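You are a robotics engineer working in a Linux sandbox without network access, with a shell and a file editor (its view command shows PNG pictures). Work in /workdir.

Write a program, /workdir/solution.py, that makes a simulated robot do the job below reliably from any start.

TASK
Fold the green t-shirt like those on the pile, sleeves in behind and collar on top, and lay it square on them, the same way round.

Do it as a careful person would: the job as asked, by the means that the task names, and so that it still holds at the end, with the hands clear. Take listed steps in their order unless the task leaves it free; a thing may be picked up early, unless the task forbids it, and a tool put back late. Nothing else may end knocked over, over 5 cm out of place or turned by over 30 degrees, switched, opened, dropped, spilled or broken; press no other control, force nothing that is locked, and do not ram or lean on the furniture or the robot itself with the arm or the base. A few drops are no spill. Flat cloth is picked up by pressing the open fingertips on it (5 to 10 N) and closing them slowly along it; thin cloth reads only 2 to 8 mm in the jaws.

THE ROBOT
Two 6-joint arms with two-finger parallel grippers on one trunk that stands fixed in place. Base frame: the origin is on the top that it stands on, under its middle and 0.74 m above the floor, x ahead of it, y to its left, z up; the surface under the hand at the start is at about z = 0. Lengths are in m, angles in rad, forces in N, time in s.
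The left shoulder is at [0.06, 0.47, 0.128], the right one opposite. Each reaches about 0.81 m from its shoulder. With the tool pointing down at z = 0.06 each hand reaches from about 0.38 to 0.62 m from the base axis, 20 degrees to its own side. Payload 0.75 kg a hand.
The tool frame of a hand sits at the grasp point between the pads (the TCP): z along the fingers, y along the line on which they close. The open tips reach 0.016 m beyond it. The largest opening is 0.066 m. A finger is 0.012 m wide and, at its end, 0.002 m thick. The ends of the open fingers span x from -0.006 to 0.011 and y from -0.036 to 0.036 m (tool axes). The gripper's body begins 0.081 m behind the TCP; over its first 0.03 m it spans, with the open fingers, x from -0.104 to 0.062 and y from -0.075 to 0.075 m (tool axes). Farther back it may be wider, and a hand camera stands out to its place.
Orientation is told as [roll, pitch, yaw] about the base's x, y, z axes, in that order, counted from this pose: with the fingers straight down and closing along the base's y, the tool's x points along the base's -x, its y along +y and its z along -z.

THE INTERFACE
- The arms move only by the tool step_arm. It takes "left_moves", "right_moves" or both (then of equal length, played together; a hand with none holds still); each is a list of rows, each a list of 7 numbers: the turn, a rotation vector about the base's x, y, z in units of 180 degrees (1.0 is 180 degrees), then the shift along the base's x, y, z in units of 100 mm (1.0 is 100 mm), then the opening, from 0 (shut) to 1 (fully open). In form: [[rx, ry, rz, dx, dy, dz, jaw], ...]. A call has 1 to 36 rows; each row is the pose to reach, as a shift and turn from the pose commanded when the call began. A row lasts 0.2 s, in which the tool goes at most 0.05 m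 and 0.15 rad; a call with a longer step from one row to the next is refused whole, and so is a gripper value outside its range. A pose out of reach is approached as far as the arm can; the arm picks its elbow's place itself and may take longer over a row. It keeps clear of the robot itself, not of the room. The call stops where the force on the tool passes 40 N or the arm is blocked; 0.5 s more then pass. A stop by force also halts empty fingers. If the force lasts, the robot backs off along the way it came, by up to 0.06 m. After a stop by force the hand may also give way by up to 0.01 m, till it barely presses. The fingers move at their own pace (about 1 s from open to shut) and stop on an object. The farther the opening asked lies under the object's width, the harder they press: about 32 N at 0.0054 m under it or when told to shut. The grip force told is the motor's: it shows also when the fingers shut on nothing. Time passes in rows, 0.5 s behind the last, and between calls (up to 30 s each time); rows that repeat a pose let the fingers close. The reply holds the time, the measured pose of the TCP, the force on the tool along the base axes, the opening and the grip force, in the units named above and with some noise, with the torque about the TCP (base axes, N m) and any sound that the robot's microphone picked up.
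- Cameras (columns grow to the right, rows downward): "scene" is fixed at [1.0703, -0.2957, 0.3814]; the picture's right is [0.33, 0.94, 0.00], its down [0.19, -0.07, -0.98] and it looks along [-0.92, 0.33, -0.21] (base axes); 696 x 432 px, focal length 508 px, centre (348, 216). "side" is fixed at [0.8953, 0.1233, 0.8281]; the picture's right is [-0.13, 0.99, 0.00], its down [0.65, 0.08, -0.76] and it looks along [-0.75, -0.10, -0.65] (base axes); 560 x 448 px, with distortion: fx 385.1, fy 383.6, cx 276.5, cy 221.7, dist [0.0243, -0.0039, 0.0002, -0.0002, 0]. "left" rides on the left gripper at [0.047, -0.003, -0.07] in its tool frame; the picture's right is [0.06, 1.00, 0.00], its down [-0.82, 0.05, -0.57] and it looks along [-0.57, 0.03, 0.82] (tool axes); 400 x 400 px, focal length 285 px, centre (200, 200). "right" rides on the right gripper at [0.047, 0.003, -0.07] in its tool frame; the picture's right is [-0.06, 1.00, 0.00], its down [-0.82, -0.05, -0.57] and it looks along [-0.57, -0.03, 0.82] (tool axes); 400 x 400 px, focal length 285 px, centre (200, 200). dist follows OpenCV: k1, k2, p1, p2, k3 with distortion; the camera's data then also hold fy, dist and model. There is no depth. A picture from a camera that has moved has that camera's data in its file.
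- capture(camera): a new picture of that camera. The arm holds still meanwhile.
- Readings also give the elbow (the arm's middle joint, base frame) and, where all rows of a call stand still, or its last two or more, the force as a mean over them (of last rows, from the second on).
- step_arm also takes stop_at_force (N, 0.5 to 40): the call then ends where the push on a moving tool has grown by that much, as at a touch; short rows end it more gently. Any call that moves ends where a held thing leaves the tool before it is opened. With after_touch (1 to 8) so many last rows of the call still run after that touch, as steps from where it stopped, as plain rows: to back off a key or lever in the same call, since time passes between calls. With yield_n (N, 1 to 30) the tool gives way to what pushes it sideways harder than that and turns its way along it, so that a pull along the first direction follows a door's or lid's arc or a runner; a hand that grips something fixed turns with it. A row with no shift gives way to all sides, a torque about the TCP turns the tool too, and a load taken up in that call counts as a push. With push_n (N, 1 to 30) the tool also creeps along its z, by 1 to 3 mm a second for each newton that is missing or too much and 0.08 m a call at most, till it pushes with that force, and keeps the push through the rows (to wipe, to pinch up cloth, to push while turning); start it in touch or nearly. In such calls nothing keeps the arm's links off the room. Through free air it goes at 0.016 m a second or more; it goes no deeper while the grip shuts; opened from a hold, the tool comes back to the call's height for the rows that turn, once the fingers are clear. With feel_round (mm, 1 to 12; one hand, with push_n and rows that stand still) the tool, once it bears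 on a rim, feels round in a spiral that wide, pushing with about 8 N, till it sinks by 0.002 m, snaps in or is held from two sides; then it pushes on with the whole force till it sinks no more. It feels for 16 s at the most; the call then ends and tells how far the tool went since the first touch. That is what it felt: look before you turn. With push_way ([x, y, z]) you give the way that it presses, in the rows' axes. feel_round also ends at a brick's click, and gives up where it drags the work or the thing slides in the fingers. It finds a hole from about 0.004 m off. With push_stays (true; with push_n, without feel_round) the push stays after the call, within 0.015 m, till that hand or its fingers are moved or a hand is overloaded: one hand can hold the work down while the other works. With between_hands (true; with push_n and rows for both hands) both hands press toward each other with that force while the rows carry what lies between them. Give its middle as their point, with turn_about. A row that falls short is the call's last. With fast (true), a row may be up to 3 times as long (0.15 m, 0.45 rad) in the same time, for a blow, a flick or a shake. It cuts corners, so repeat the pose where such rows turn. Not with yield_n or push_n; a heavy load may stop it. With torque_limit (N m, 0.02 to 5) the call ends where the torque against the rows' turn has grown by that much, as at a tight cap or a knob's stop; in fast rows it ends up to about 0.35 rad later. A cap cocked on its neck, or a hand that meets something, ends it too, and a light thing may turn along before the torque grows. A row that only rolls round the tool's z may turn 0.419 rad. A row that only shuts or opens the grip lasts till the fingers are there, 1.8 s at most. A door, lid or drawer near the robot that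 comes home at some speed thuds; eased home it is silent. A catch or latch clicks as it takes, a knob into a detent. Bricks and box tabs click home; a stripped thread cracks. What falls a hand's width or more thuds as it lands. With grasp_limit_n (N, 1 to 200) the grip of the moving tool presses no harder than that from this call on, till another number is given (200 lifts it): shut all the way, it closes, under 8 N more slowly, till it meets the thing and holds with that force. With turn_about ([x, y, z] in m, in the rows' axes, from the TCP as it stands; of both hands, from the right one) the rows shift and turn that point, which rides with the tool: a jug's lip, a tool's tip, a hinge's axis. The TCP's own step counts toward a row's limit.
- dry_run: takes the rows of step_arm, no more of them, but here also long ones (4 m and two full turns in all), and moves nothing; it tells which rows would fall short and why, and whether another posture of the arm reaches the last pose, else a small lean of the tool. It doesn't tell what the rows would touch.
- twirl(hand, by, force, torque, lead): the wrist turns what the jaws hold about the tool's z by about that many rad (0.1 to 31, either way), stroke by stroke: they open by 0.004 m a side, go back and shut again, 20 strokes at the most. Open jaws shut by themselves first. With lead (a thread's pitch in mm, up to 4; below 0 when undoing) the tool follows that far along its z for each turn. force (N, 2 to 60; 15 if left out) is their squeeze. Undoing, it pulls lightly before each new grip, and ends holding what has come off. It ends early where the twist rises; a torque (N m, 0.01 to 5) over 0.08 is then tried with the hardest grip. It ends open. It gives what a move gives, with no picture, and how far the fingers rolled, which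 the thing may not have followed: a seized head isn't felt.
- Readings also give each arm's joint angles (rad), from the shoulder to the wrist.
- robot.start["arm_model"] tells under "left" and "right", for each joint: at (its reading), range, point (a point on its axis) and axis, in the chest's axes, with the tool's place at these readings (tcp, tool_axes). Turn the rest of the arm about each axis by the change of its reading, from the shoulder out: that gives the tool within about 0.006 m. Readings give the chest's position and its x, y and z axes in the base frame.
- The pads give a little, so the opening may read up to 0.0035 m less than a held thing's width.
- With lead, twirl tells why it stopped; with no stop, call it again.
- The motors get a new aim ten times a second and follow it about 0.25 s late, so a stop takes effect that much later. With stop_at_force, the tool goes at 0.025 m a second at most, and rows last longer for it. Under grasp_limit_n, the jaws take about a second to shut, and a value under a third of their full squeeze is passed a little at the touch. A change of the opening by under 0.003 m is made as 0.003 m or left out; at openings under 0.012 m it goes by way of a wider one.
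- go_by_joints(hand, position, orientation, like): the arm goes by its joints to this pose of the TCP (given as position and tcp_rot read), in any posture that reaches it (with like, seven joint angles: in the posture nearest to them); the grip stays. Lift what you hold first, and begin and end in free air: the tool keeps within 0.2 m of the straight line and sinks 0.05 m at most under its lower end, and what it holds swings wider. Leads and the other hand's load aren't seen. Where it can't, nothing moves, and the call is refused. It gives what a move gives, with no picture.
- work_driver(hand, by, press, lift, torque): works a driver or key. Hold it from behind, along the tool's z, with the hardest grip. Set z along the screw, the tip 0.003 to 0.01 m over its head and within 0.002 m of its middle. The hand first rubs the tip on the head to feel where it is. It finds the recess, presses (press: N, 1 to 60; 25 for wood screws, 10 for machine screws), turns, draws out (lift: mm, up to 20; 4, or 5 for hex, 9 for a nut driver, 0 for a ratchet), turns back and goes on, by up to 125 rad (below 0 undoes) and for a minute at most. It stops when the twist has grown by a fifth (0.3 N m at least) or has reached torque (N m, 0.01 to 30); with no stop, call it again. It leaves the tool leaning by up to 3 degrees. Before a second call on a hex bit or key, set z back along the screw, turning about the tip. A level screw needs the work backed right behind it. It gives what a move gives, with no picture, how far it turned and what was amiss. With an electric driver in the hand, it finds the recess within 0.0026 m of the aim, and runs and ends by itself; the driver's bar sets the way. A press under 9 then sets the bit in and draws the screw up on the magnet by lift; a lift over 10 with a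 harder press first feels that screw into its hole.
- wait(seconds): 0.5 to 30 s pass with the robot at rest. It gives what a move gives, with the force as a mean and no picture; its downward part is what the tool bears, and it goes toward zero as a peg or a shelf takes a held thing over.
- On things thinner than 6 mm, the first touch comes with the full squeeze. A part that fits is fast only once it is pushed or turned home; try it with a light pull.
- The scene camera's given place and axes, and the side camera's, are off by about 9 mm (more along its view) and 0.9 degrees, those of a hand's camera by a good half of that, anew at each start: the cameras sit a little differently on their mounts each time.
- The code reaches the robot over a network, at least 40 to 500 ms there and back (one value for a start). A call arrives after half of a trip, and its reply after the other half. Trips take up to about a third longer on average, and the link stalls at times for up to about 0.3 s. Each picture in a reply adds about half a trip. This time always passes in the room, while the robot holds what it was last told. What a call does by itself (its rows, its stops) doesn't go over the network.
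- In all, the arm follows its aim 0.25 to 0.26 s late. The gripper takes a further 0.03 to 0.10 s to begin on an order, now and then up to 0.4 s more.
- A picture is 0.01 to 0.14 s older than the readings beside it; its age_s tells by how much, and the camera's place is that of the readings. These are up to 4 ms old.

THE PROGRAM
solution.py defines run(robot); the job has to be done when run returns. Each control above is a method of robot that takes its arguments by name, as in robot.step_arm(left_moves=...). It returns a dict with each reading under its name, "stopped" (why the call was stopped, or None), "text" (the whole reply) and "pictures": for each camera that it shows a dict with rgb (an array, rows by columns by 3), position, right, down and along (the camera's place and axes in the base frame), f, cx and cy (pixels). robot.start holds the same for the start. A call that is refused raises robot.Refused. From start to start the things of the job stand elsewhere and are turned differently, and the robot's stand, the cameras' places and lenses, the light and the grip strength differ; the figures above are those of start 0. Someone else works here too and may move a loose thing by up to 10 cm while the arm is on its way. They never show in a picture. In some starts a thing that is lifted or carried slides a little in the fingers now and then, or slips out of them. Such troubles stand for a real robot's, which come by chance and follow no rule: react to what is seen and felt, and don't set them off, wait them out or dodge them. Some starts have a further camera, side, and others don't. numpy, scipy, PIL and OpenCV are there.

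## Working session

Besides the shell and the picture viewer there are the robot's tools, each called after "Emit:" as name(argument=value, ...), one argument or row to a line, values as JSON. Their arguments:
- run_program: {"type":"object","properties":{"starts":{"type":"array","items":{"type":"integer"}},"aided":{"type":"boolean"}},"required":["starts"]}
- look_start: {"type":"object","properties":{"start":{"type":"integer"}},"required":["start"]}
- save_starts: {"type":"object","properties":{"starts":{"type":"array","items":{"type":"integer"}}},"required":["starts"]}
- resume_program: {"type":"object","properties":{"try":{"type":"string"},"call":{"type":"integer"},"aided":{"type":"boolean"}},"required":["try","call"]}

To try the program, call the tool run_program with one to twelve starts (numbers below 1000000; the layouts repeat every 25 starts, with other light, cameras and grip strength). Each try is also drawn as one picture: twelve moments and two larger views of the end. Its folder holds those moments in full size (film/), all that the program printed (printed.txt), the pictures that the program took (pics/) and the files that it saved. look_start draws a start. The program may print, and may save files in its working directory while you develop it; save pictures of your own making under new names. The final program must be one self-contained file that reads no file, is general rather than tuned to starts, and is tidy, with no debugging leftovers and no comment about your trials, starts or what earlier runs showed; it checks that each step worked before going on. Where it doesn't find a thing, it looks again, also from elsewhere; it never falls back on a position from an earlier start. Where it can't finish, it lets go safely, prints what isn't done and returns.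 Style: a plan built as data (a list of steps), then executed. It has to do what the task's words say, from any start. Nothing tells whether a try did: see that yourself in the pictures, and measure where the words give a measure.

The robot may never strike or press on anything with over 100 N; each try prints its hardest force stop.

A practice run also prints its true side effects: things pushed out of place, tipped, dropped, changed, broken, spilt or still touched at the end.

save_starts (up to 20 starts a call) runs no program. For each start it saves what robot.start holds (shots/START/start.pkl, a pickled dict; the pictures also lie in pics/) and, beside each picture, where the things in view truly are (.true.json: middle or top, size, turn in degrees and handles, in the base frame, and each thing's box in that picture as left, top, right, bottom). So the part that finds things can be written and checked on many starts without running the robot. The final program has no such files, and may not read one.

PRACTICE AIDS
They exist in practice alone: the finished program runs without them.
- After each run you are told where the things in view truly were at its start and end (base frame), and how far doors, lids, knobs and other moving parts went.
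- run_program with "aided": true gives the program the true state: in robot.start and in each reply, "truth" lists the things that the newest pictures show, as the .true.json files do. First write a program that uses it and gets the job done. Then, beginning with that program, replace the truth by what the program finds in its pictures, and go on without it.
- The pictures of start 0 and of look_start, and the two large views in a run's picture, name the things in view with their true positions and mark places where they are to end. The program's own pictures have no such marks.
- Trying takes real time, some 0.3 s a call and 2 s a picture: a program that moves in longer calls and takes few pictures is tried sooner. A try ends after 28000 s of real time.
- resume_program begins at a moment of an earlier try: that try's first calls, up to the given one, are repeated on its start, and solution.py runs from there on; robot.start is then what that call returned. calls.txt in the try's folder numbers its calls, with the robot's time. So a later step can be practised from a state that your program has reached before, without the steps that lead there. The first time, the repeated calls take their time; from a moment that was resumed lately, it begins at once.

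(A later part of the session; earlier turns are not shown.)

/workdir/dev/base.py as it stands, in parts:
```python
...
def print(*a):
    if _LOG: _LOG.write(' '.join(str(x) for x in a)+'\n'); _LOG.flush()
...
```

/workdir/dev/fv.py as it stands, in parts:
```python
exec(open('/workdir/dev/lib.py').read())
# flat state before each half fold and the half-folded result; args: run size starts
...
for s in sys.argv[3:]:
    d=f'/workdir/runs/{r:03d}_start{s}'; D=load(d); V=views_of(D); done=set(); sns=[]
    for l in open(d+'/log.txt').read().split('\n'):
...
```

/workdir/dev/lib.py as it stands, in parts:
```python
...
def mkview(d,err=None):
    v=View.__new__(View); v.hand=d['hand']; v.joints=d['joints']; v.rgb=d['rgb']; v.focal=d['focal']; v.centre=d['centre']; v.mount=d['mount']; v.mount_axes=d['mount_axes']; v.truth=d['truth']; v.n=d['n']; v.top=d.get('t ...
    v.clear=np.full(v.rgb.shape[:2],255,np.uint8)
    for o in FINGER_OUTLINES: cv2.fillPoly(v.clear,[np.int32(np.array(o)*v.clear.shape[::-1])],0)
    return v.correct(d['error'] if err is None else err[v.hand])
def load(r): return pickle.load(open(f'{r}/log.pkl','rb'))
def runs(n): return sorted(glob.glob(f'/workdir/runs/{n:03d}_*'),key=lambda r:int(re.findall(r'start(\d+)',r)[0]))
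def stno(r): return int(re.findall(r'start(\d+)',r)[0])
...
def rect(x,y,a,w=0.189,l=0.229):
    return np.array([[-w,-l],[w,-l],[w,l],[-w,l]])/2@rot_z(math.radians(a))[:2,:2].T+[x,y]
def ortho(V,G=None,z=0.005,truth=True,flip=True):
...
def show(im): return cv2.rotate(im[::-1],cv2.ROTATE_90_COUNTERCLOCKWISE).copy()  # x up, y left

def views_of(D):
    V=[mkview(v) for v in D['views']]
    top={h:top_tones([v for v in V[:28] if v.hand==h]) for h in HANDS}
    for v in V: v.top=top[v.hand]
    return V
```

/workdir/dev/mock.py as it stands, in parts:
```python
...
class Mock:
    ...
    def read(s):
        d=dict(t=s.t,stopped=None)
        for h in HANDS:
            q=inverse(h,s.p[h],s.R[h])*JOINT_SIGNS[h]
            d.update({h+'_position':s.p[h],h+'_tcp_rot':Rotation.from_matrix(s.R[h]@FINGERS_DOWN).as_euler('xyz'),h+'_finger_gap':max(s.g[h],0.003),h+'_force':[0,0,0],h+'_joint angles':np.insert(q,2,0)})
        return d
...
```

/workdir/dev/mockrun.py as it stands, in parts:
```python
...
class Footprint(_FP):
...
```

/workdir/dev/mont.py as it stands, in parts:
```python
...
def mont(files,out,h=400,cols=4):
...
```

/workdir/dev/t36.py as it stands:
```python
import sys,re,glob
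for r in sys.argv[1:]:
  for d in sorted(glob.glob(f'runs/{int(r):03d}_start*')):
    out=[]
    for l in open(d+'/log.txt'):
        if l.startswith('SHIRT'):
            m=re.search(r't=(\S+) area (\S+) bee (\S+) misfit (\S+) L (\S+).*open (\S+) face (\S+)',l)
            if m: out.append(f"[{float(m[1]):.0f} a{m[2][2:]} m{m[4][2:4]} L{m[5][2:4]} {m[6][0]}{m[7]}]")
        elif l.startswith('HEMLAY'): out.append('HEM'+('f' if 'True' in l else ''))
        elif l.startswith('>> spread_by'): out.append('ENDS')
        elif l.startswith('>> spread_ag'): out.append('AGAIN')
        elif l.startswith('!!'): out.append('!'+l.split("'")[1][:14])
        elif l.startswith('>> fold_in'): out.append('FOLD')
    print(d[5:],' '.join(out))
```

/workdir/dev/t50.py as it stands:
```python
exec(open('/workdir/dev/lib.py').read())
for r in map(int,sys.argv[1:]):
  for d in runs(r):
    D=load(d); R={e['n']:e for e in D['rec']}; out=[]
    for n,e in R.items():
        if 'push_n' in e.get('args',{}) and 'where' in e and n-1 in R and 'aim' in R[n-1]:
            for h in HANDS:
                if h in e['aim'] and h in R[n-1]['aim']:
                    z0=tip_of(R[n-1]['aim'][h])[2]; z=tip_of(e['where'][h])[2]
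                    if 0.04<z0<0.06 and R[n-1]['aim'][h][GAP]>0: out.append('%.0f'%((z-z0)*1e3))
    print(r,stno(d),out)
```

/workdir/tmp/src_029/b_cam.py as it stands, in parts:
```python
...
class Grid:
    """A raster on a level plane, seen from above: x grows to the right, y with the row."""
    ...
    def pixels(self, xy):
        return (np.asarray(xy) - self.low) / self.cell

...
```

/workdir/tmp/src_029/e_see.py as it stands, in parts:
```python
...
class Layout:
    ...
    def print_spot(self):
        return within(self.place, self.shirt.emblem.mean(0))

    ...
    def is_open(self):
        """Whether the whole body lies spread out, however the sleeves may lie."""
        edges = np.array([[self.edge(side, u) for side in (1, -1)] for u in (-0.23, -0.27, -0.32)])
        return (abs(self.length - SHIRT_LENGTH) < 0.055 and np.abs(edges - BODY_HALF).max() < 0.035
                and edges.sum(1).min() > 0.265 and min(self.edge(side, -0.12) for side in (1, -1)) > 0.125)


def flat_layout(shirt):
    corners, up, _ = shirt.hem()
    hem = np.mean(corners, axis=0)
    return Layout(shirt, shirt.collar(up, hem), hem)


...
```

View /workdir/tmp/a.jpg

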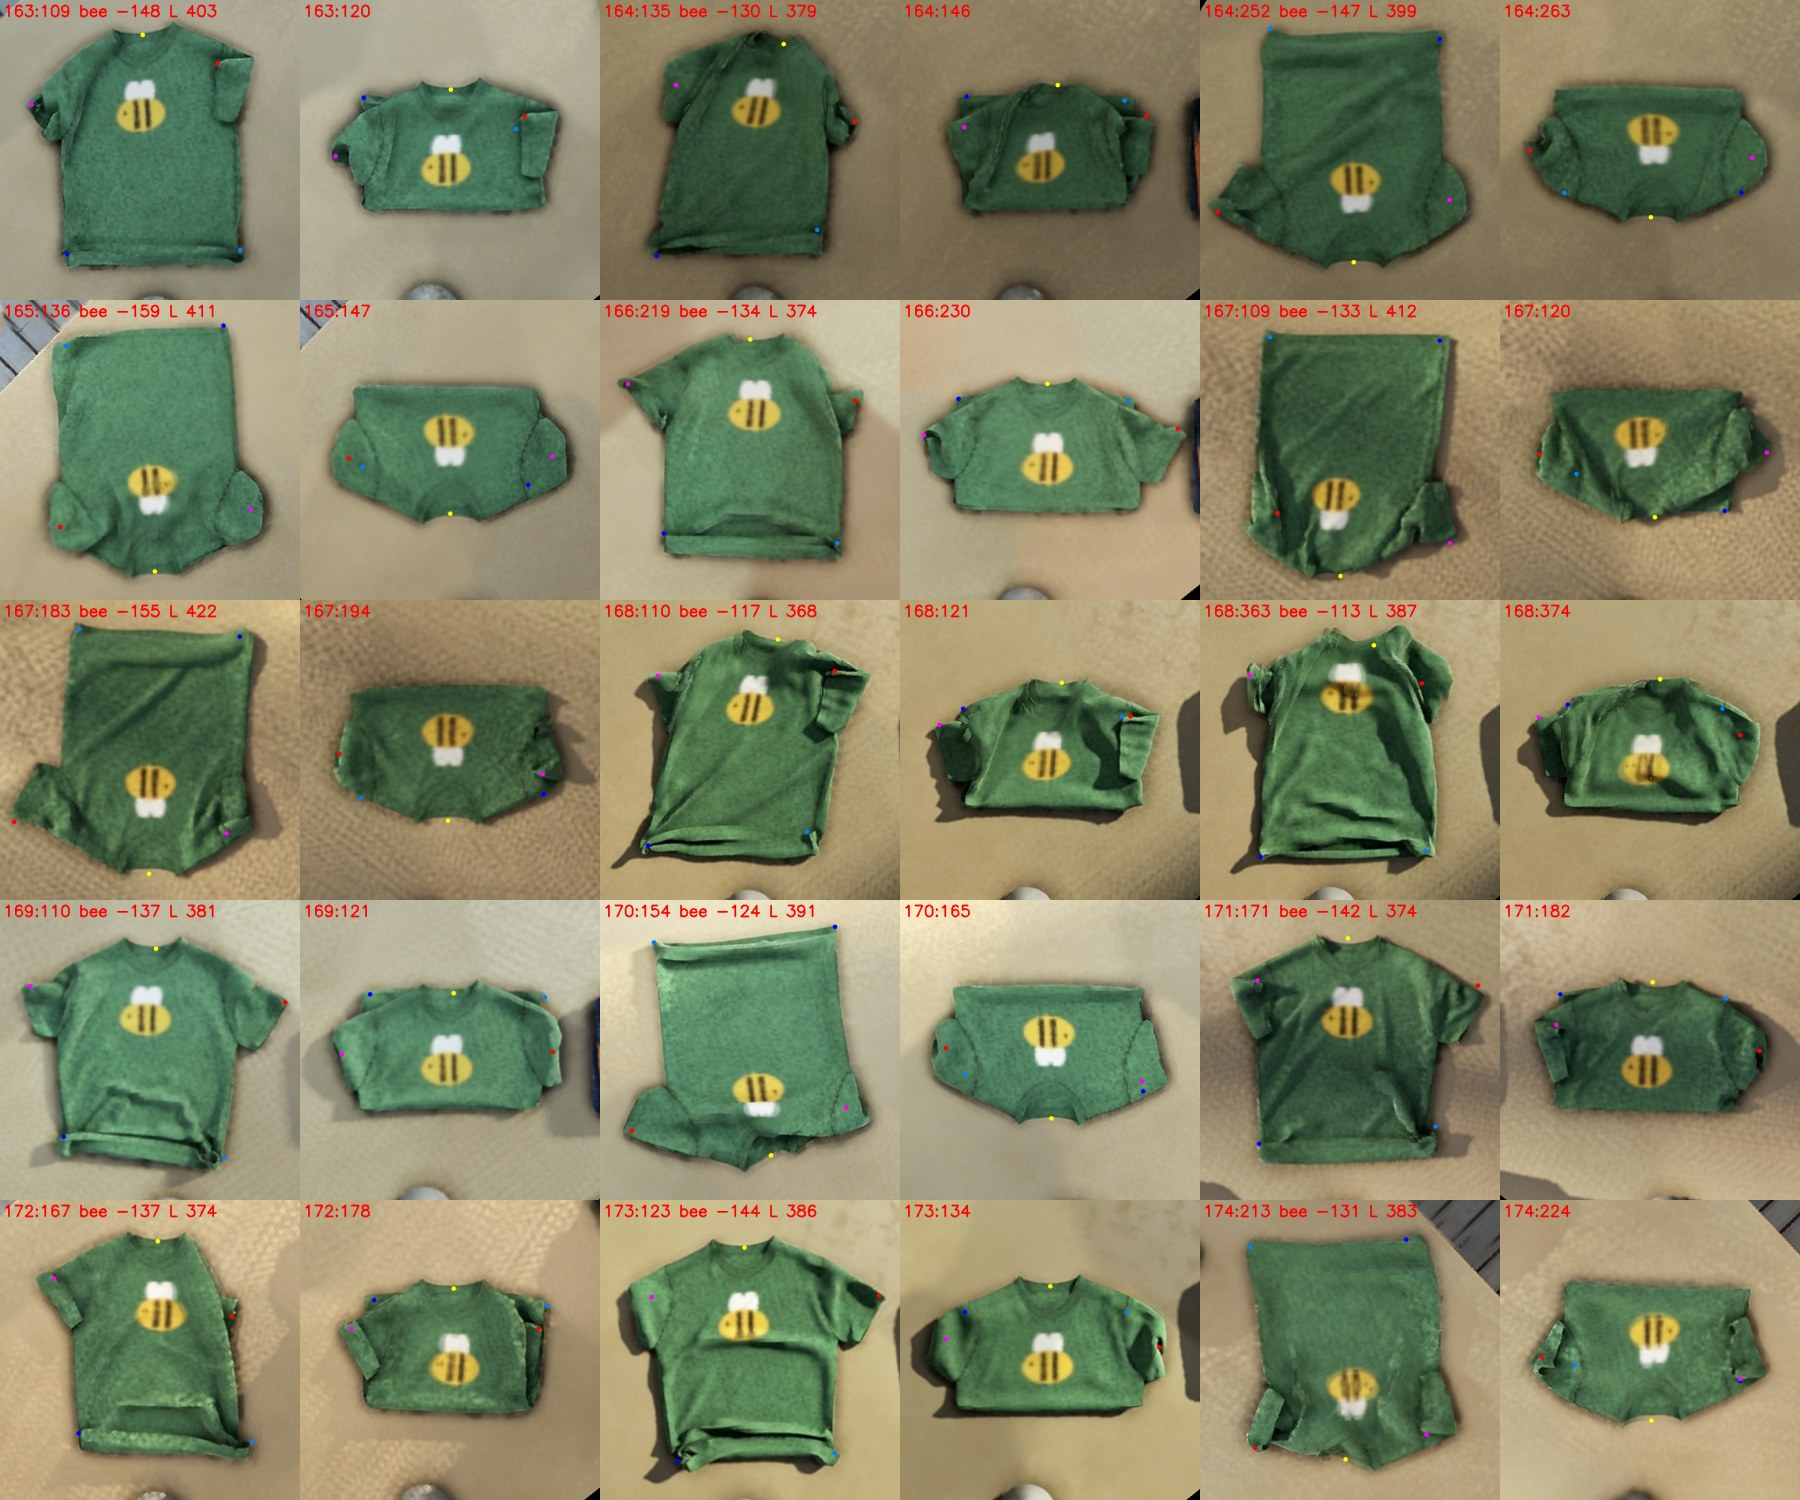

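```bash
cd /workdir && cat > dev/ev.py <<'E'
exec(open('/workdir/dev/lib.py').read())
# last stack survey and last picture of each start; args: run size starts
r,size=int(sys.argv[1]),int(sys.argv[2]); ims=[]
for s in sys.argv[3:]:
    D=load(f'/workdir/runs/{r:03d}_start{s}'); V=D['views']; k=[k for k,v in enumerate(V) if v['tag']=='stack'][-1]
    for vs in (V[k-1:k+1],V[-1:]):
        W=[mkview(v) for v in vs]; f=Footprint(W,0.058); G=Grid(f.centre-0.16,f.centre+0.16,0.16/250); im,_=ortho(W,G,0.058,truth=False)
        for t in vs[-1]['truth'] or []:
            if 'folded' in t['name'] and t['centre'][2]>0.02: cv2.polylines(im,[np.int32(G.pixels(rect(*t['centre'][:2],t['yaw'])))],True,(255,0,0),1)
        t=[x for x in vs[-1]['truth'] or [] if 'green' in x['name']]
        im=show(im); cv2.putText(im,f"{s}:{vs[-1]['n']} z {t[0]['top_z'] if t else ''}",(5,28),0,1.0,(0,0,255),2); ims.append(im)
mont(ims,'/workdir/tmp/a.jpg',size,1800//size)
E
python dev/ev.py 29 440 163 165 166 169 171 172 173; python dev/t36.py 29 | cut -c1-400
```

```text
029_start163 [72 a031 m36 L15 F-1] ENDS [166 a076 m06 L21 F0] HEMf [200 a102 m13 L37 F1] HEM [231 a124 m02 L40 T1] FOLD [231 a124 m02 L40 T1] [257 a069 m13 L21 F1]
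029_start164 [76 a032 m38 L17 F0] ENDS [163 a077 m13 L30 F0] !stopped in row [194 a076 m16 L28 F1] ENDS [266 a088 m07 L37 F-1] HEMf [295 a104 m08 L37 T1] FOLD [295 a104 m08 L37 T1] [327 a064 m08 L20 F1] !s front is not !s front is not [369 a029 m37 L14 F0] ENDS [458 a097 m17 L35 F-1] AGAIN [496 a088 m05 L25 F0] HEMf [526 a106 m05 L36 T-1] HEMf [553 a104 m08 L32 F1] HEM [585 a127 m03 L39 T1] FOLD [
029_start165 [58 a030 m39 L13 F0] ENDS [138 a072 m17 L16 F0] AGAIN [172 a090 m03 L27 F0] HEMf [203 a109 m12 L38 F-1] HEMf [228 a115 m14 L39 F1] HEM [257 a128 m04 L41 T1] FOLD [257 a128 m04 L41 T1] [285 a075 m18 L20 F1]
029_start166 [63 a032 m39 L16 F0] ENDS [150 a061 m12 L18 F0] ENDS [214 a099 m17 L25 F0] AGAIN [248 a096 m08 L28 F0] HEMf [276 a103 m14 L30 F0] HEMf [300 a091 m14 L31 F1] HEM [336 a109 m14 L40 F1] ENDS [392 a078 m17 L21 F1] AGAIN [426 a099 m03 L29 F0] HEMf [458 a115 m01 L37 T1] FOLD [458 a115 m01 L37 T1] [484 a076 m18 L22 F1]
029_start167 [82 a032 m32 L14 F0] ENDS [207 a092 m06 L35 F1] HEM [242 a126 m06 L41 T1] FOLD [242 a126 m06 L41 T1] [276 a071 m18 L20 F1] !s front is cre [276 a072 m18 L19 F1] ENDS [347 a095 m05 L28 F-1] HEMf [376 a100 m08 L37 F-1] HEMf [404 a109 m13 L34 F1] HEM [438 a132 m04 L42 T1] FOLD [438 a132 m04 L42 T1] [471 a076 m17 L21 F1] !the lower half [628 a056 m09 L16 F1] [659 a040 m21 L18 F1] [706 a04
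029_start168 [58 a033 m36 L16 F0] ENDS [136 a081 m12 L32 F0] HEMf [167 a110 m06 L36 F1] HEM [194 a114 m06 L36 T1] FOLD [194 a114 m06 L36 T1] [223 a068 m13 L21 F1] !the shirt does [402 a043 m16 L16 F1] [424 a034 m39 L15 F0] [503 a035 m35 L11 F0] ENDS !the fingers sh [522 a033 m41 L17 F0] ENDS [604 a081 m18 L22 F1] AGAIN [638 a088 m09 L27 F0] HEMf [667 a104 m14 L34 F1] HEM [697 a117 m12 L36 F1] !the
029_start169 [63 a032 m36 L16 F0] ENDS [146 a086 m17 L23 F1] AGAIN [180 a110 m02 L34 F-1] HEMf [210 a120 m06 L38 T1] FOLD [210 a120 m06 L38 T1] [240 a072 m19 L19 F1]
029_start170 [74 a033 m37 L16 F0] ENDS [168 a066 m13 L22 F1] ENDS [234 a078 m16 L25 F0] AGAIN [275 a093 m02 L28 F0] HEMf [306 a114 m06 L38 T-1] HEMf [334 a124 m03 L39 T1] FOLD [334 a124 m03 L39 T1] [366 a076 m16 L21 F1] !the shirt does [538 a045 m16 L18 F1] [568 a031 m34 L14 F-1] [681 a035 m26 L13 F1] ENDS !the fingers sh [703 a029 m37 L14 F-1] ENDS [794 a104 m17 L27 F0] AGAIN [834 a095 m02 L27 F0
029_start171 [66 a030 m38 L12 F-1] ENDS [145 a070 m08 L22 F0] HEMf [172 a059 m16 L13 F0] ENDS [251 a116 m20 L33 F1] AGAIN [284 a090 m07 L25 F0] HEMf [312 a105 m04 L36 F1] HEM [339 a122 m04 L37 T1] FOLD [339 a122 m04 L37 T1] [368 a072 m16 L20 F1]
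029_start172 [73 a030 m38 L12 F-1] ENDS [179 a066 m16 L30 F0] ENDS [244 a068 m34 L20 F0] AGAIN [284 a073 m18 L18 F0] AGAIN [319 a081 m04 L23 F0] HEMf [352 a100 m09 L37 T1] FOLD [352 a100 m09 L37 T1] [383 a065 m06 L21 F1]
029_start173 [67 a033 m36 L16 F0] ENDS [155 a085 m16 L31 F1] AGAIN [191 a097 m05 L30 F0] HEMf [222 a107 m12 L36 T1] HEM [252 a123 m08 L38 T1] FOLD [252 a123 m08 L38 T1] [281 a077 m19 L22 F1]
029_start174 [78 a029 m40 L15 F0] ENDS [197 a078 m18 L23 F-1] AGAIN [230 a070 m17 L21 F0] AGAIN [264 a071 m21 L20 F0] ENDS [334 a080 m16 L16 F0] AGAIN [371 a091 m03 L27 F0] HEMf [406 a112 m03 L37 T-1] HEMf [435 a105 m12 L35 F1] !the fingers sh [453 a107 m11 L35 F1] HEM [487 a116 m06 L38 T1] FOLD [487 a116 m06 L38 T1] [519 a072 m12 L22 F1] !the lower half [562 a042 m15 L16 F1] ENDS [680 a088 m13 L3
```

View /workdir/tmp/a.jpg

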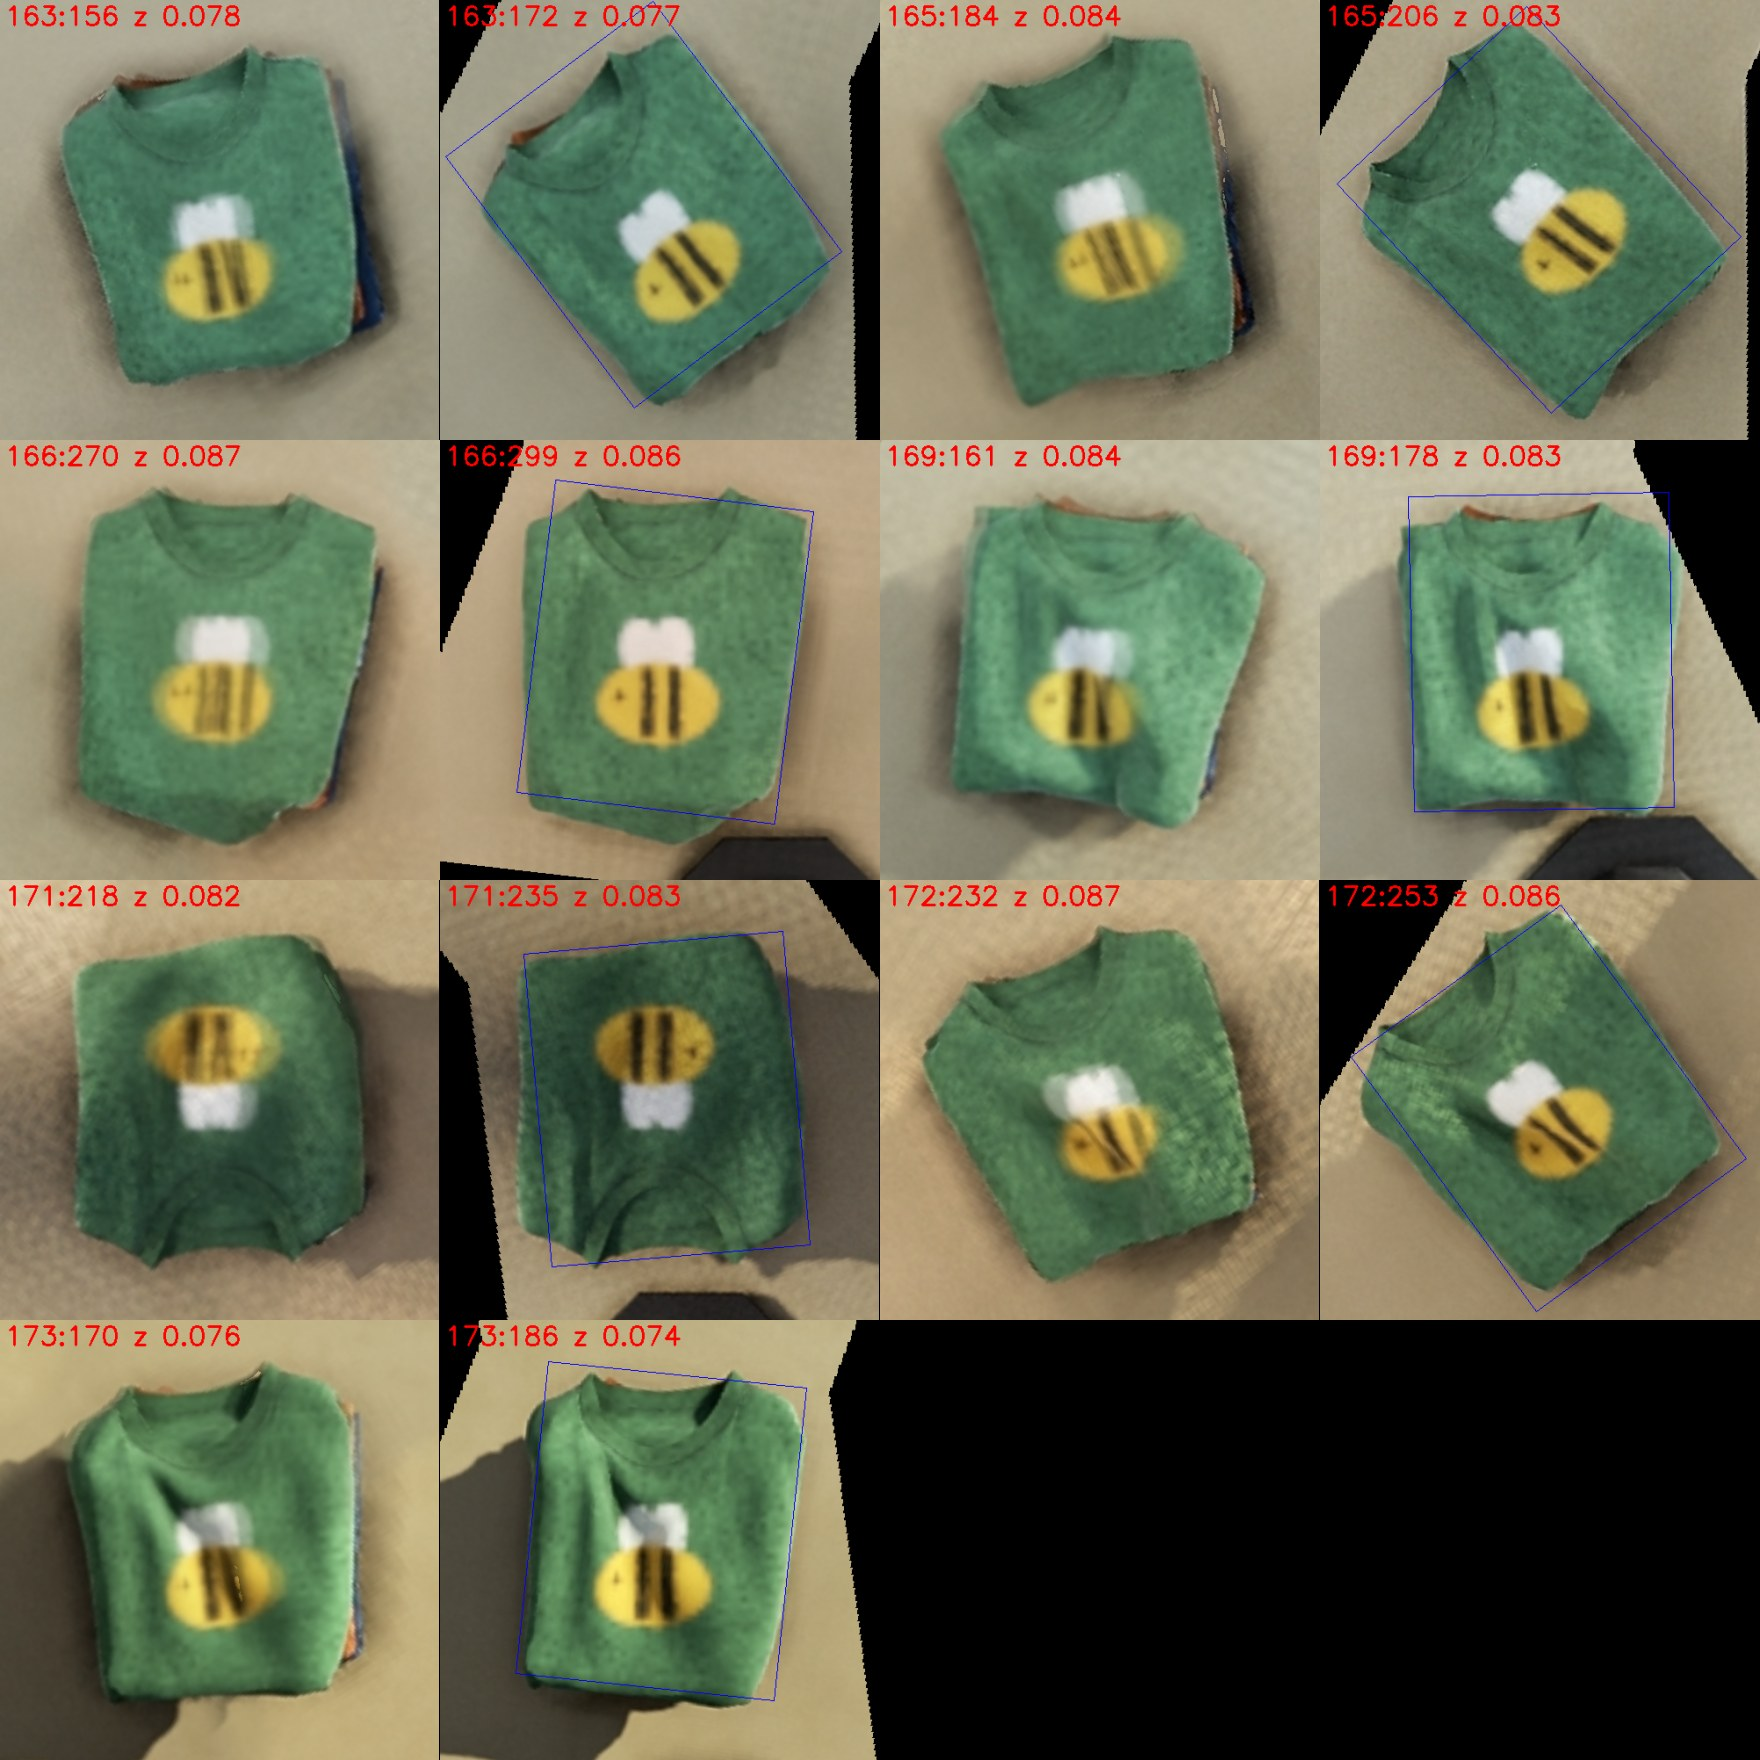

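```bash
cd /workdir && cat > dev/t52.py <<'E'
exec(open('/workdir/dev/lib.py').read())
rows=[]
for r in map(int,sys.argv[1:]):
  for d in runs(r):
    D=load(d); V=views_of(D); last=None; seq=[]
    for l in open(d+'/log.txt').read().split('\n'):
        if l.startswith('HEMLAY'): last=('+' if '0.145' in l else '-')+('f' if 'True' in l else 't')
        if l.startswith('>> spread') : seq.append('|') if seq and seq[-1]!='|' else 0
        if l.startswith('>> fold_in_half'): seq.append('FOLD')
        if l.startswith('SHIRT') and last:
            n=int(re.findall(r'#(\d+)',l)[0]); f=Footprint([v for v in V if n-2<v.n<=n],0.006); fl=flat_layout(f)
            b=fl.print_spot()*1e3 if f.emblem_area>0.0006 else None
            seq.append(f"{last}{'O' if fl.is_open() else 'x'}L{fl.length*1e3:.0f}"+(f"({b[0]:.0f},{b[1]:.0f},a{f.emblem_area*1e4:.0f})" if b is not None else '(back)'))
            rows.append((last,fl.is_open(),fl.length*1e3,b)); last=None
    print(r,stno(d),' '.join(seq),flush=True)
for k in ('+f','+t','-f','-t'):
    S=[x for x in rows if x[0]==k]; G=[x for x in S if x[1] and x[3] is not None]
    print(k,len(S),'open front',len(G),'back',sum(x[3] is None for x in S),'bee u',np.percentile([x[3][0] for x in G],(10,30,50,70,90)) if G else '')
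E
python dev/t52.py 27 28 29
```

```text
27 126 +fxL386(back) -fOL365(-114,13,a36) FOLD -txL231(-91,-13,a38) | +fOL373(back) -fxL336(-100,-12,a35) -tOL411(-157,4,a34) FOLD
27 127 +fOL373(back) -fxL356(-176,41,a25) +tOL409(-152,-9,a33) +tOL404(-157,-4,a32) FOLD |
27 129 
27 130 -tOL389(-142,6,a36) +tOL383(-142,-21,a23) FOLD FOLD | +fxL363(-132,-13,a35) +tOL383(-145,-13,a37) FOLD FOLD
27 131 -tOL419(-151,-14,a38) +tOL426(-159,-11,a37) FOLD |
27 132 FOLD | +fOL368(-134,3,a33) FOLD
27 133 +fxL186(back) | +fxL396(-130,-12,a28) | +fxL374(back) +fxL377(-255,44,a26) +tOL387(-132,-6,a31) | +fxL389(back) -fxL347(-131,59,a35)
27 135 +fOL392(back) -fxL319(-138,61,a36) | +fOL392(back) -fOL382(-118,15,a31) FOLD |
27 138 +fOL380(-140,4,a35) FOLD
27 141 +fxL361(-135,7,a28) +tOL376(-140,20,a31) FOLD
27 142 +fxL365(-138,15,a30) +tOL384(-147,6,a32) FOLD
27 144 +fOL371(-140,5,a34) FOLD
28 129 +fxL185(back) | +fOL393(-141,-9,a34) FOLD
28 130 +fOL383(-127,7,a34) FOLD
28 131 -txL356(-108,42,a32) +tOL413(-150,-9,a36) FOLD
28 145 +fOL391(-140,7,a33) FOLD
28 146 -tOL385(-137,4,a32) FOLD | -txL349(-94,27,a37) +tOL404(-152,-5,a37) FOLD
28 147 +fOL379(back) -fxL342(-118,45,a23) -tOL404(-150,-19,a28) FOLD | +fxL342(back) -fOL384(-126,-1,a34) FOLD
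28 148 +tOL393(-131,-17,a36) FOLD | +fOL369(-134,11,a32) FOLD
28 149 -fxL262(-227,11,a34) +txL271(-31,3,a35) +fOL385(back) | +fOL374(back) -fxL357(-121,48,a29) -tOL404(-149,0,a35) FOLD
28 153 +fxL240(back) -fxL364(-176,64,a35) -txL336(-102,-38,a31) +tOL384(-132,-43,a34) FOLD | +fxL378(back) -fxL371(-128,-80,a23) +txL378(-135,-66,a31) +txL367(-123,-83,a36) +txL378(-122,-81,a34) | +fOL400(-143,2,a35) FOLD
28 157 +fOL368(-132,-8,a34) FOLD
28 158 +fOL396(-139,-8,a29) -tOL380(-135,20,a34) FOLD | -tOL420(-157,8,a37) FOLD
28 162 +fxL359(back) -fxL346(-118,30,a33) -tOL404(-152,-2,a34) FOLD
29 163 +fxL374(-135,12,a33) +tOL403(-148,16,a33) FOLD
29 164 +fOL379(-130,3,a34) FOLD | +fOL368(back) -fxL325(-111,-3,a33) -tOL399(-147,4,a36) FOLD |
29 165 +fxL388(back) +fxL395(-137,3,a34) -tOL411(-159,3,a32) FOLD
29 166 +fxL308(back) -fxL315(-187,-7,a34) +txL402(-211,-7,a35) | +fOL374(-134,-4,a32) FOLD
29 167 -tOL412(-133,-15,a35) FOLD | +fxL377(back) -fxL347(-105,-3,a34) -tOL422(-155,-9,a36) FOLD |
29 168 +fxL362(-120,-29,a30) +tOL368(-117,-14,a31) FOLD | +fxL343(-142,57,a31) +txL360(-128,-1,a29) +tOL387(-113,21,a36) FOLD
29 169 +fOL381(-137,4,a32) FOLD
29 170 +fOL387(back) -fOL391(-124,-2,a31) FOLD | +fxL396(back) -fxL351(-107,46,a34)
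29 171 +fxL136(back) | +fxL362(-138,-3,a37) +tOL374(-142,5,a37) FOLD
29 172 +fOL374(-137,-3,a33) FOLD
29 173 +fOL368(-121,3,a21) +tOL386(-144,14,a30) FOLD
29 174 +fOL373(back) -fxL352(-102,-4,a35) -tOL383(-131,12,a35) FOLD | +fOL383(-132,21,a27) +tOL408(-136,30,a38) +tOL381(-116,29,a34) +txL391(-124,-13,a36) +tOL392(-131,39,a33) |
+f 50 open front 16 back 24 bee u [-140.635 -139.49  -135.757 -132.964 -128.593]
+t 27 open front 20 back 0 bee u [-152.706 -147.106 -142.218 -132.291 -116.488]
-f 19 open front 4 back 0 bee u [-125.852 -124.558 -121.354 -117.911 -115.182]
-t 18 open front 14 back 0 bee u [-157.266 -151.95  -149.583 -141.443 -133.798]
```

```bash
cd /workdir && python dev/t50.py 29; grep -n -B22 -A8 "slid off" runs/029_start168/log.txt | cut -c1-260 | head -60; grep "SLABS" runs/029_start168/log.txt | tail -12 | cut -c1-150
```

```text
29 163 []
29 164 ['-28', '-7', '-7', '-3']
29 165 []
29 166 []
29 167 ['-4', '1']
29 168 ['-5', '-5', '-7', '-6', '-5', '-2', '-41']
29 169 []
29 170 ['-3', '-4', '-6', '1']
29 171 []
29 172 ['-10']
29 173 []
29 174 []
803-  #402 [4086s t=850.2] rows=1 {} | r [0.2268, 0.1235, 0.0691] F[-0.1, 5.3, 1.3] gap 0.035
804-       off(mm) r [  0.   1. -13.] aim [ 0.23   0.116  0.076  0.441  0.09  -0.106  0.035]
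805-  #403 [4091s t=851.3] rows=3 {} | r [0.2299, 0.1564, 0.0852] F[-1.0, -8.5, -1.1] gap 0.035
806-       off(mm) r [  1.  -0. -13.] aim [ 0.233  0.151  0.091  0.484  0.244 -0.106  0.035]
807-  #404 [4097s t=852.5] rows=3 {} | r [0.2308, 0.1596, 0.1666] F[1.0, 6.0, -0.3] gap 0.035
808-       off(mm) r [  2.   3. -30.] aim [ 0.233  0.151  0.19   0.527  0.398 -0.106  0.035]
809-  #405 [4109s t=854.8] rows=8 {'fast': True} | r [0.3155, 0.012, 0.4555] F[-3.0, -2.6, -2.2] gap 0.0658
810-       off(mm) r [-2.  4.  2.] aim [ 0.318  0.006  0.449  0.28   0.828 -1.878  0.066]
811->> parcel_layout [ 0.995 -0.098]
812-PARCEL L 0.205 [ 0.43   0.031 -0.048] box (array([ 0.328,  0.042, -0.03 ]), array([0.102, 0.098]), np.float64(0.007003862002758654)) edges [0.109 0.095 0.091 0.087] bee [-0.149  0.   ] lower [0.034 0.004]
813->> lies_square 0.016
814-STACKERR False 0.016 [ -9.  -9.  -6.  -5.  15.  15. -20. -21.] bee [-0.048  0.014] beyond 0.036 pile [ 0.329  0.019 -0.098]
815-   SLABS [([0.334, 0.016, 0.031], -96.0), ([0.339, 0.008, 0.01], -96.0)]
816-   TRUTH [[0.427, 0.142, 0.028], [0.39, 0.056, 0.043], [0.346, 0.011, 0.043], [0.388, 0.09, 0.044]] [0.435, -0.008, 0.058] 0.29 0.1
817->> pinch_crease 0.042
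818-  #407 [4146s t=860.0] rows=22 {'fast': True} | r [0.2515, 0.1228, 0.1049] F[-0.2, 0.1, 1.3] gap 0.0451
819-       off(mm) r [ 1. -1.  4.] aim [0.253 0.119 0.096 0.293 0.153 3.221 0.044]
820-  #408 [4155s t=861.4] rows=3 {} | r [0.2506, 0.124, 0.0714] F[-0.6, 0.6, 0.3] gap 0.0451
821-       off(mm) r [ 0. -0.  1.] aim [0.253 0.119 0.065 0.287 0.134 3.221 0.044]
822-  #409 [4200s t=867.3] rows=5 {'push_n': 7} | r [0.2594, 0.1353, 0.0291] F[-1.7, -7.0, 7.7] gap 0.0019
823-       off(mm) r [  9.  11. -41.] aim [0.253 0.119 0.065 0.287 0.134 3.221 0.   ]
824-CREASE gaps 0.0048 0.0019 width 0.124 spin -0.10 {'left': np.float64(0.15), 'right': np.float64(0.25)}
825:DEMAND failed: a finger slid off the pile
826:!! stack Trouble('a finger slid off the pile')
827:setback in 'lay the shirt on the pile': a finger slid off the pile
828-  #410 [4211s t=868.7] rows=1 {} | l [0.3918, 0.1409, 0.0614] F[0.6, -0.5, -1.1] gap 0.0398 | r [0.2597, 0.137, 0.0266] F[-0.9, -1.6, 7.0] gap 0.0394
829-       off(mm) l [ -4.   4. -13.] aim [ 0.397  0.132  0.077 -0.179 -0.284  0.068  0.04 ] r [ 0.  2. -3.] aim [0.262 0.129 0.024 0.286 0.135 3.225 0.04 ]
830-  #411 [4218s t=869.7] rows=2 {} | l [0.3896, 0.142, 0.0682] F[0.3, -0.4, -2.1] gap 0.0398 | r [0.2593, 0.1362, 0.0269] F[1.3, 10.4, 3.5] gap 0.0396
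831-       off(mm) l [ -6.   5. -21.] aim [ 0.397  0.132  0.092 -0.179 -0.284  0.068  0.04 ] r [  0.   1. -17.] aim [0.262 0.129 0.039 0.293 0.154 3.225 0.04 ]
832-  #412 [4225s t=870.8] rows=3 {} | l [0.3927, 0.1414, 0.1061] F[-0.4, -1.2, -2.9] gap 0.0398 | r [0.2655, 0.1325, 0.1078] F[1.8, 9.5, 1.3] gap 0.0398
833-       off(mm) l [ -3.   4. -21.] aim [ 0.397  0.132  0.13  -0.179 -0.284  0.068  0.04 ] r [  6.  -2. -27.] aim [0.262 0.129 0.13  0.328 0.259 3.225 0.04 ]
834->> clear_lane
835-  #413 [4228s t=874.2] rows=14 {'fast': True} | l [0.3499, 0.1652, 0.4903] F[-1.6, 1.7, -3.8] gap 0.0638 | r [0.3509, -0.16, 0.4969] F[-2.6, -2.3, -5.9] gap 0.066
   SLABS [([0.449, -0.192, 0.031], -88.0), ([0.453, -0.191, 0.01], -87.0)]
   SLABS [([0.464, -0.421, 0.031], -90.0), ([0.466, -0.424, 0.01], -90.0)]
   SLABS [([0.327, -0.435, 0.031], -83.0), ([0.336, -0.432, 0.01], -84.0)]
   SLABS [([0.327, -0.435, 0.031], -83.0), ([0.336, -0.432, 0.01], -84.0)]
   SLABS [([0.334, 0.016, 0.031], -96.0), ([0.339, 0.008, 0.01], -96.0)]
   SLABS [([0.334, 0.016, 0.031], -96.0), ([0.339, 0.008, 0.01], -96.0)]
   SLABS [([0.347, 0.001, 0.031], -86.0), ([0.349, 0.001, 0.01], -90.0)]
   SLABS [([0.348, -0.026, 0.031], -90.0), ([0.349, -0.026, 0.01], -93.0)]
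   SLABS [([0.353, -0.22, 0.031], -90.0), ([0.354, -0.221, 0.01], -92.0)]
   SLABS [([0.384, -0.416, 0.031], -76.0), ([0.388, -0.412, 0.01], -78.0)]
   SLABS [([0.312, -0.436, 0.031], -75.0), ([0.317, -0.434, 0.01], -76.0)]
   SLABS [([0.312, -0.436, 0.031], -75.0), ([0.317, -0.434, 0.01], -76.0)]
```

```bash
cd /workdir && for s in 164 167 168 170 174; do echo "== $s"; awk '/^setback/{f=1} f' runs/029_start$s/log.txt | grep "^setback\|^SHIRT\|^>> \|^!!\|^SEEN\|^PUSH\|^HEMLAY" | grep -v "lay_by_hem\|shove\|see_pile\|pinch_crease\|_layout\|lies_sq\|stack_tr" | sed 's/ hem \[.*//' | cut -c1-120 | head -40; done; grep -h "stopped\|TEXT" runs/029_start*/log.txt | cut -c1-200 | sort | uniq -c | sort -rn | head -20
```

```text
== 164
setback in 'fold its sides and sleeves behind': the shirt's front is not on top
>> clear_lane
SHIRT #162 t=369.0 area 0.029 bee 0.0000 misfit 0.374 L 0.147 up 0.15
>> spread_by_ends 2 0.036
SHIRT #202 t=457.7 area 0.097 bee 0.0000 misfit 0.172 L 0.357 up 1.96
>> spread_again
SHIRT #218 t=496.3 area 0.088 bee 0.0000 misfit 0.050 L 0.258 up -3.04
HEMLAY (0.145, array([1., 0.])) True
SHIRT #229 t=525.8 area 0.106 bee 0.0000 misfit 0.053 L 0.368 up -0.02
HEMLAY (0.59, array([-1., -0.])) True
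SHIRT #240 t=553.3 area 0.104 bee 0.0033 misfit 0.083 L 0.325 up -3.11
HEMLAY (0.59, array([-1., -0.])) False
SHIRT #252 t=585.1 area 0.127 bee 0.0036 misfit 0.031 L 0.399 up -3.13
>> fold_in_half
SHIRT #252 t=585.1 area 0.127 bee 0.0036 misfit 0.031 L 0.399 up -3.13
>> fold_sides
SHIRT #263 t=617.2 area 0.074 bee 0.0035 misfit 0.177 L 0.221 up 3.14
>> fetch_pile
SEEN [ 0.284 -0.382  0.023] area 0.0363
PUSH right lean 0.27 [ 0.28  -0.516] [ 0.291 -0.092]
SEEN [ 0.325 -0.003 -0.173] area 0.0360
>> stack
!! stack Trouble('the shirt does not lie square on the pile')
setback in 'lay the shirt on the pile': the shirt does not lie square on the pile
>> clear_lane
SHIRT #329 t=781.4 area 0.045 bee 0.0027 misfit 0.221 L 0.189 up -1.78
SHIRT #339 t=812.0 area 0.040 bee 0.0031 misfit 0.256 L 0.163 up -2.87
SEEN [ 0.332 -0.005 -0.077] area 0.0354
PUSH left lean 0.28 [0.342 0.129] [ 0.321 -0.139]
SEEN [ 0.316 -0.225 -0.12 ] area 0.0361
PUSH right lean 0.28 [ 0.324 -0.091] [ 0.299 -0.277]
SEEN [ 0.301 -0.381 -0.075] area 0.0363
SHIRT #359 t=857.4 area 0.040 bee 0.0031 misfit 0.257 L 0.122 up -0.17
>> spread_by_ends 2 0.036
!! spread_by_ends Miss('the fingers shut on nothing')
SHIRT #369 t=879.0 area 0.039 bee 0.0025 misfit 0.269 L 0.123 up -0.07
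>> spread_by_ends 2 0.05399999999999999
!! spread_by_ends Miss('the fingers shut on nothing')
SHIRT #379 t=900.2 area 0.037 bee 0.0012 misfit 0.345 L 0.170 up -3.07
>> spread_by_ends 2 0.072
== 167
setback in 'fold its sides and sleeves behind': the shirt's front is creased
>> clear_lane
SHIRT #120 t=276.0 area 0.072 bee 0.0037 misfit 0.182 L 0.197 up -0.47
>> spread_by_ends 1 0.018
SHIRT #149 t=346.9 area 0.095 bee 0.0029 misfit 0.054 L 0.280 up 3.05
HEMLAY (0.145, array([1., 0.])) True
SHIRT #160 t=376.2 area 0.100 bee 0.0000 misfit 0.083 L 0.377 up -0.02
HEMLAY (0.59, array([-1., -0.])) True
SHIRT #171 t=404.4 area 0.109 bee 0.0034 misfit 0.136 L 0.347 up 3.12
HEMLAY (0.59, array([-1., -0.])) False
SHIRT #183 t=437.9 area 0.132 bee 0.0036 misfit 0.047 L 0.422 up 3.09
>> fold_in_half
SHIRT #183 t=437.9 area 0.132 bee 0.0036 misfit 0.047 L 0.422 up 3.09
>> fold_sides
SHIRT #194 t=470.7 area 0.076 bee 0.0037 misfit 0.171 L 0.219 up 3.14
>> fetch_pile
SEEN [0.421 0.482 3.19 ] area 0.0364
PUSH left lean 0.28 [0.407 0.615] [0.422 0.349]
SEEN [0.45  0.259 3.381] area 0.0368
PUSH left lean 0.04 [0.606 0.297] [0.43  0.254]
SEEN [0.312 0.227 3.398] area 0.0365
PUSH left lean 0.27 [0.292 0.36 ] [0.348 0.154]
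SEEN [0.34  0.06  3.253] area 0.0368
>> stack
!! stack Trouble('the lower half has slipped out')
setback in 'lay the shirt on the pile': the lower half has slipped out
>> clear_lane
SHIRT #252 t=627.6 area 0.056 bee 0.0033 misfit 0.097 L 0.168 up 1.71
SHIRT #262 t=659.2 area 0.040 bee 0.0037 misfit 0.218 L 0.180 up 0.17
SEEN [0.338 0.058 3.235] area 0.0366
PUSH right lean 0.26 [ 0.325 -0.077] [0.302 0.141]
SEEN [0.361 0.221 2.835] area 0.0365
PUSH left lean 0.27 [0.33  0.091] [0.415 0.382]
SEEN [0.41  0.485 3.009] area 0.0368
SHIRT #282 t=706.5 area 0.040 bee 0.0039 misfit 0.220 L 0.178 up 0.17
>> spread_by_ends 2 0.036
!! spread_by_ends Miss('the fingers shut on nothing')
SHIRT #292 t=728.5 area 0.039 bee 0.0037 misfit 0.270 L 0.188 up 0.11
>> spread_by_ends 2 0.05399999999999999
SHIRT #353 t=880.6 area 0.079 bee 0.0000 misfit 0.192 L 0.300 up 2.09
== 168
setback in 'lay the shirt on the pile': the shirt does not lie square on the pile
>> clear_lane
SHIRT #203 t=401.6 area 0.043 bee 0.0025 misfit 0.167 L 0.163 up 1.63
SHIRT #213 t=424.3 area 0.034 bee 0.0003 misfit 0.397 L 0.156 up 2.68
SEEN [0.332 0.016 0.072] area 0.0361
PUSH left lean 0.28 [0.177 0.013] [0.312 0.027]
SEEN [0.423 0.024 0.064] area 0.0360
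PUSH left lean 0.28 [0.415 0.157] [ 0.428 -0.047]
SEEN [ 0.437 -0.134  0.003] area 0.0360
PUSH left lean 0.28 [ 0.42 -0.  ] [ 0.416 -0.103]
SEEN [ 0.442 -0.191  0.046] area 0.0361
PUSH right lean 0.20 [ 0.436 -0.056] [ 0.448 -0.322]
SEEN [ 0.455 -0.42   0.02 ] area 0.0362
PUSH right lean 0.12 [ 0.613 -0.406] [ 0.45  -0.403]
SEEN [ 0.319 -0.434  0.13 ] area 0.0366
SHIRT #252 t=503.4 area 0.035 bee 0.0004 misfit 0.354 L 0.115 up 2.71
>> spread_by_ends 2 0.036
!! spread_by_ends Miss('the fingers shut on nothing')
SHIRT #262 t=521.9 area 0.033 bee 0.0000 misfit 0.416 L 0.174 up -0.88
>> spread_by_ends 2 0.05399999999999999
SHIRT #304 t=604.2 area 0.081 bee 0.0031 misfit 0.181 L 0.222 up 2.74
>> spread_again
SHIRT #319 t=637.8 area 0.088 bee 0.0000 misfit 0.098 L 0.274 up -3.00
HEMLAY (0.145, array([1., 0.])) True
SHIRT #330 t=667.2 area 0.104 bee 0.0031 misfit 0.146 L 0.343 up -1.38
HEMLAY (0.145, array([1., 0.])) False
SHIRT #342 t=697.4 area 0.117 bee 0.0029 misfit 0.120 L 0.360 up 1.28
SHIRT #351 t=711.5 area 0.116 bee 0.0029 misfit 0.131 L 0.370 up 1.26
HEMLAY (0.145, array([1., 0.])) False
SHIRT #363 t=742.4 area 0.114 bee 0.0036 misfit 0.041 L 0.387 up -0.07
>> fold_in_half
SHIRT #363 t=742.4 area 0.114 bee 0.0036 misfit 0.041 L 0.387 up -0.07
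>> fold_sides
SHIRT #374 t=770.1 area 0.071 bee 0.0035 misfit 0.144 L 0.208 up 0.19
>> fetch_pile
SEEN [ 0.318 -0.433  0.139] area 0.0364
PUSH right lean 0.27 [ 0.329 -0.567] [ 0.296 -0.074]
SEEN [ 0.329  0.019 -0.098] area 0.0364
>> stack
!! stack Trouble('a finger slid off the pile')
== 170
setback in 'lay the shirt on the pile': the shirt does not lie square on the pile
>> clear_lane
SHIRT #246 t=538.5 area 0.045 bee 0.0033 misfit 0.168 L 0.180 up -1.29
SHIRT #256 t=568.1 area 0.031 bee 0.0017 misfit 0.346 L 0.141 up 2.29
SEEN [0.349 0.031 0.228] area 0.0358
PUSH left lean 0.28 [0.19  0.033] [0.287 0.071]
SEEN [0.415 0.042 0.04 ] area 0.0359
PUSH left lean 0.28 [0.418 0.176] [ 0.426 -0.064]
SEEN [ 0.404 -0.159 -0.115] area 0.0360
PUSH right lean 0.04 [ 0.42  -0.021] [ 0.383 -0.339]
SEEN [ 0.373 -0.441 -0.159] area 0.0359
PUSH right lean 0.28 [ 0.389 -0.579] [ 0.407 -0.512]
SEEN [ 0.375 -0.406 -0.025] area 0.0360
PUSH right lean 0.28 [ 0.529 -0.402] [ 0.464 -0.399]
SEEN [ 0.331 -0.405 -0.025] area 0.0366
PUSH right lean 0.28 [ 0.344 -0.539] [ 0.349 -0.474]
SEEN [ 0.331 -0.375  0.058] area 0.0366
PUSH right lean 0.28 [ 0.324 -0.241] [ 0.329 -0.336]
SEEN [ 0.335 -0.44   0.023] area 0.0366
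SHIRT #305 t=681.4 area 0.035 bee 0.0019 misfit 0.264 L 0.135 up -0.73
>> spread_by_ends 2 0.036
!! spread_by_ends Miss('the fingers shut on nothing')
SHIRT #315 t=703.1 area 0.029 bee 0.0010 misfit 0.378 L 0.143 up 2.02
>> spread_by_ends 2 0.05399999999999999
SHIRT #357 t=794.1 area 0.104 bee 0.0000 misfit 0.170 L 0.278 up 2.80
>> spread_again
SHIRT #374 t=834.5 area 0.095 bee 0.0000 misfit 0.028 L 0.274 up 2.93
HEMLAY (0.145, array([1., 0.])) True
SHIRT #385 t=867.5 area 0.109 bee 0.0000 misfit 0.090 L 0.396 up -0.07
HEMLAY (0.59, array([-1., -0.])) True
SHIRT #396 t=894.9 area 0.108 bee 0.0034 misfit 0.070 L 0.351 up 3.01
HEMLAY (0.59, array([-1., -0.])) False
setback in 'lay the shirt flat, face up': the time is up
== 174
setback in 'fold its sides and sleeves behind': the lower half has slipped out
>> clear_lane
SHIRT #242 t=562.3 area 0.042 bee 0.0035 misfit 0.150 L 0.168 up 2.86
>> spread_by_ends 2 0.036
SHIRT #291 t=680.5 area 0.088 bee 0.0000 misfit 0.132 L 0.324 up -2.05
HEMLAY (0.145, array([1., 0.])) True
SHIRT #302 t=714.1 area 0.116 bee 0.0027 misfit 0.144 L 0.383 up -1.36
HEMLAY (0.145, array([1., 0.])) False
SHIRT #314 t=751.0 area 0.119 bee 0.0038 misfit 0.059 L 0.408 up -0.07
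HEMLAY (0.145, array([1., 0.])) False
SHIRT #326 t=783.2 area 0.112 bee 0.0034 misfit 0.040 L 0.381 up 0.04
HEMLAY (0.145, array([1., 0.])) False
SHIRT #338 t=815.3 area 0.117 bee 0.0036 misfit 0.039 L 0.391 up 0.13
HEMLAY (0.145, array([1., 0.])) False
SHIRT #350 t=847.1 area 0.116 bee 0.0033 misfit 0.036 L 0.392 up -0.05
>> spread_by_ends 1 0.018
setback in 'lay the shirt flat, face up': the time is up
      1 !! lay_by_hem Trouble('stopped in row 25 (right hand): the held thing left the tool; the commanded pose is now the measured one')
      1       TEXT ['stopped in row 25 (right hand): the held thing left the tool; the commanded pose is now the measured one']
      1       TEXT ["right hand out of reach, approached as far as the arm can: row 1 (row 1: the arm can't take that pose from this posture; short by 0.0 m and 0.052 rad)"]
```

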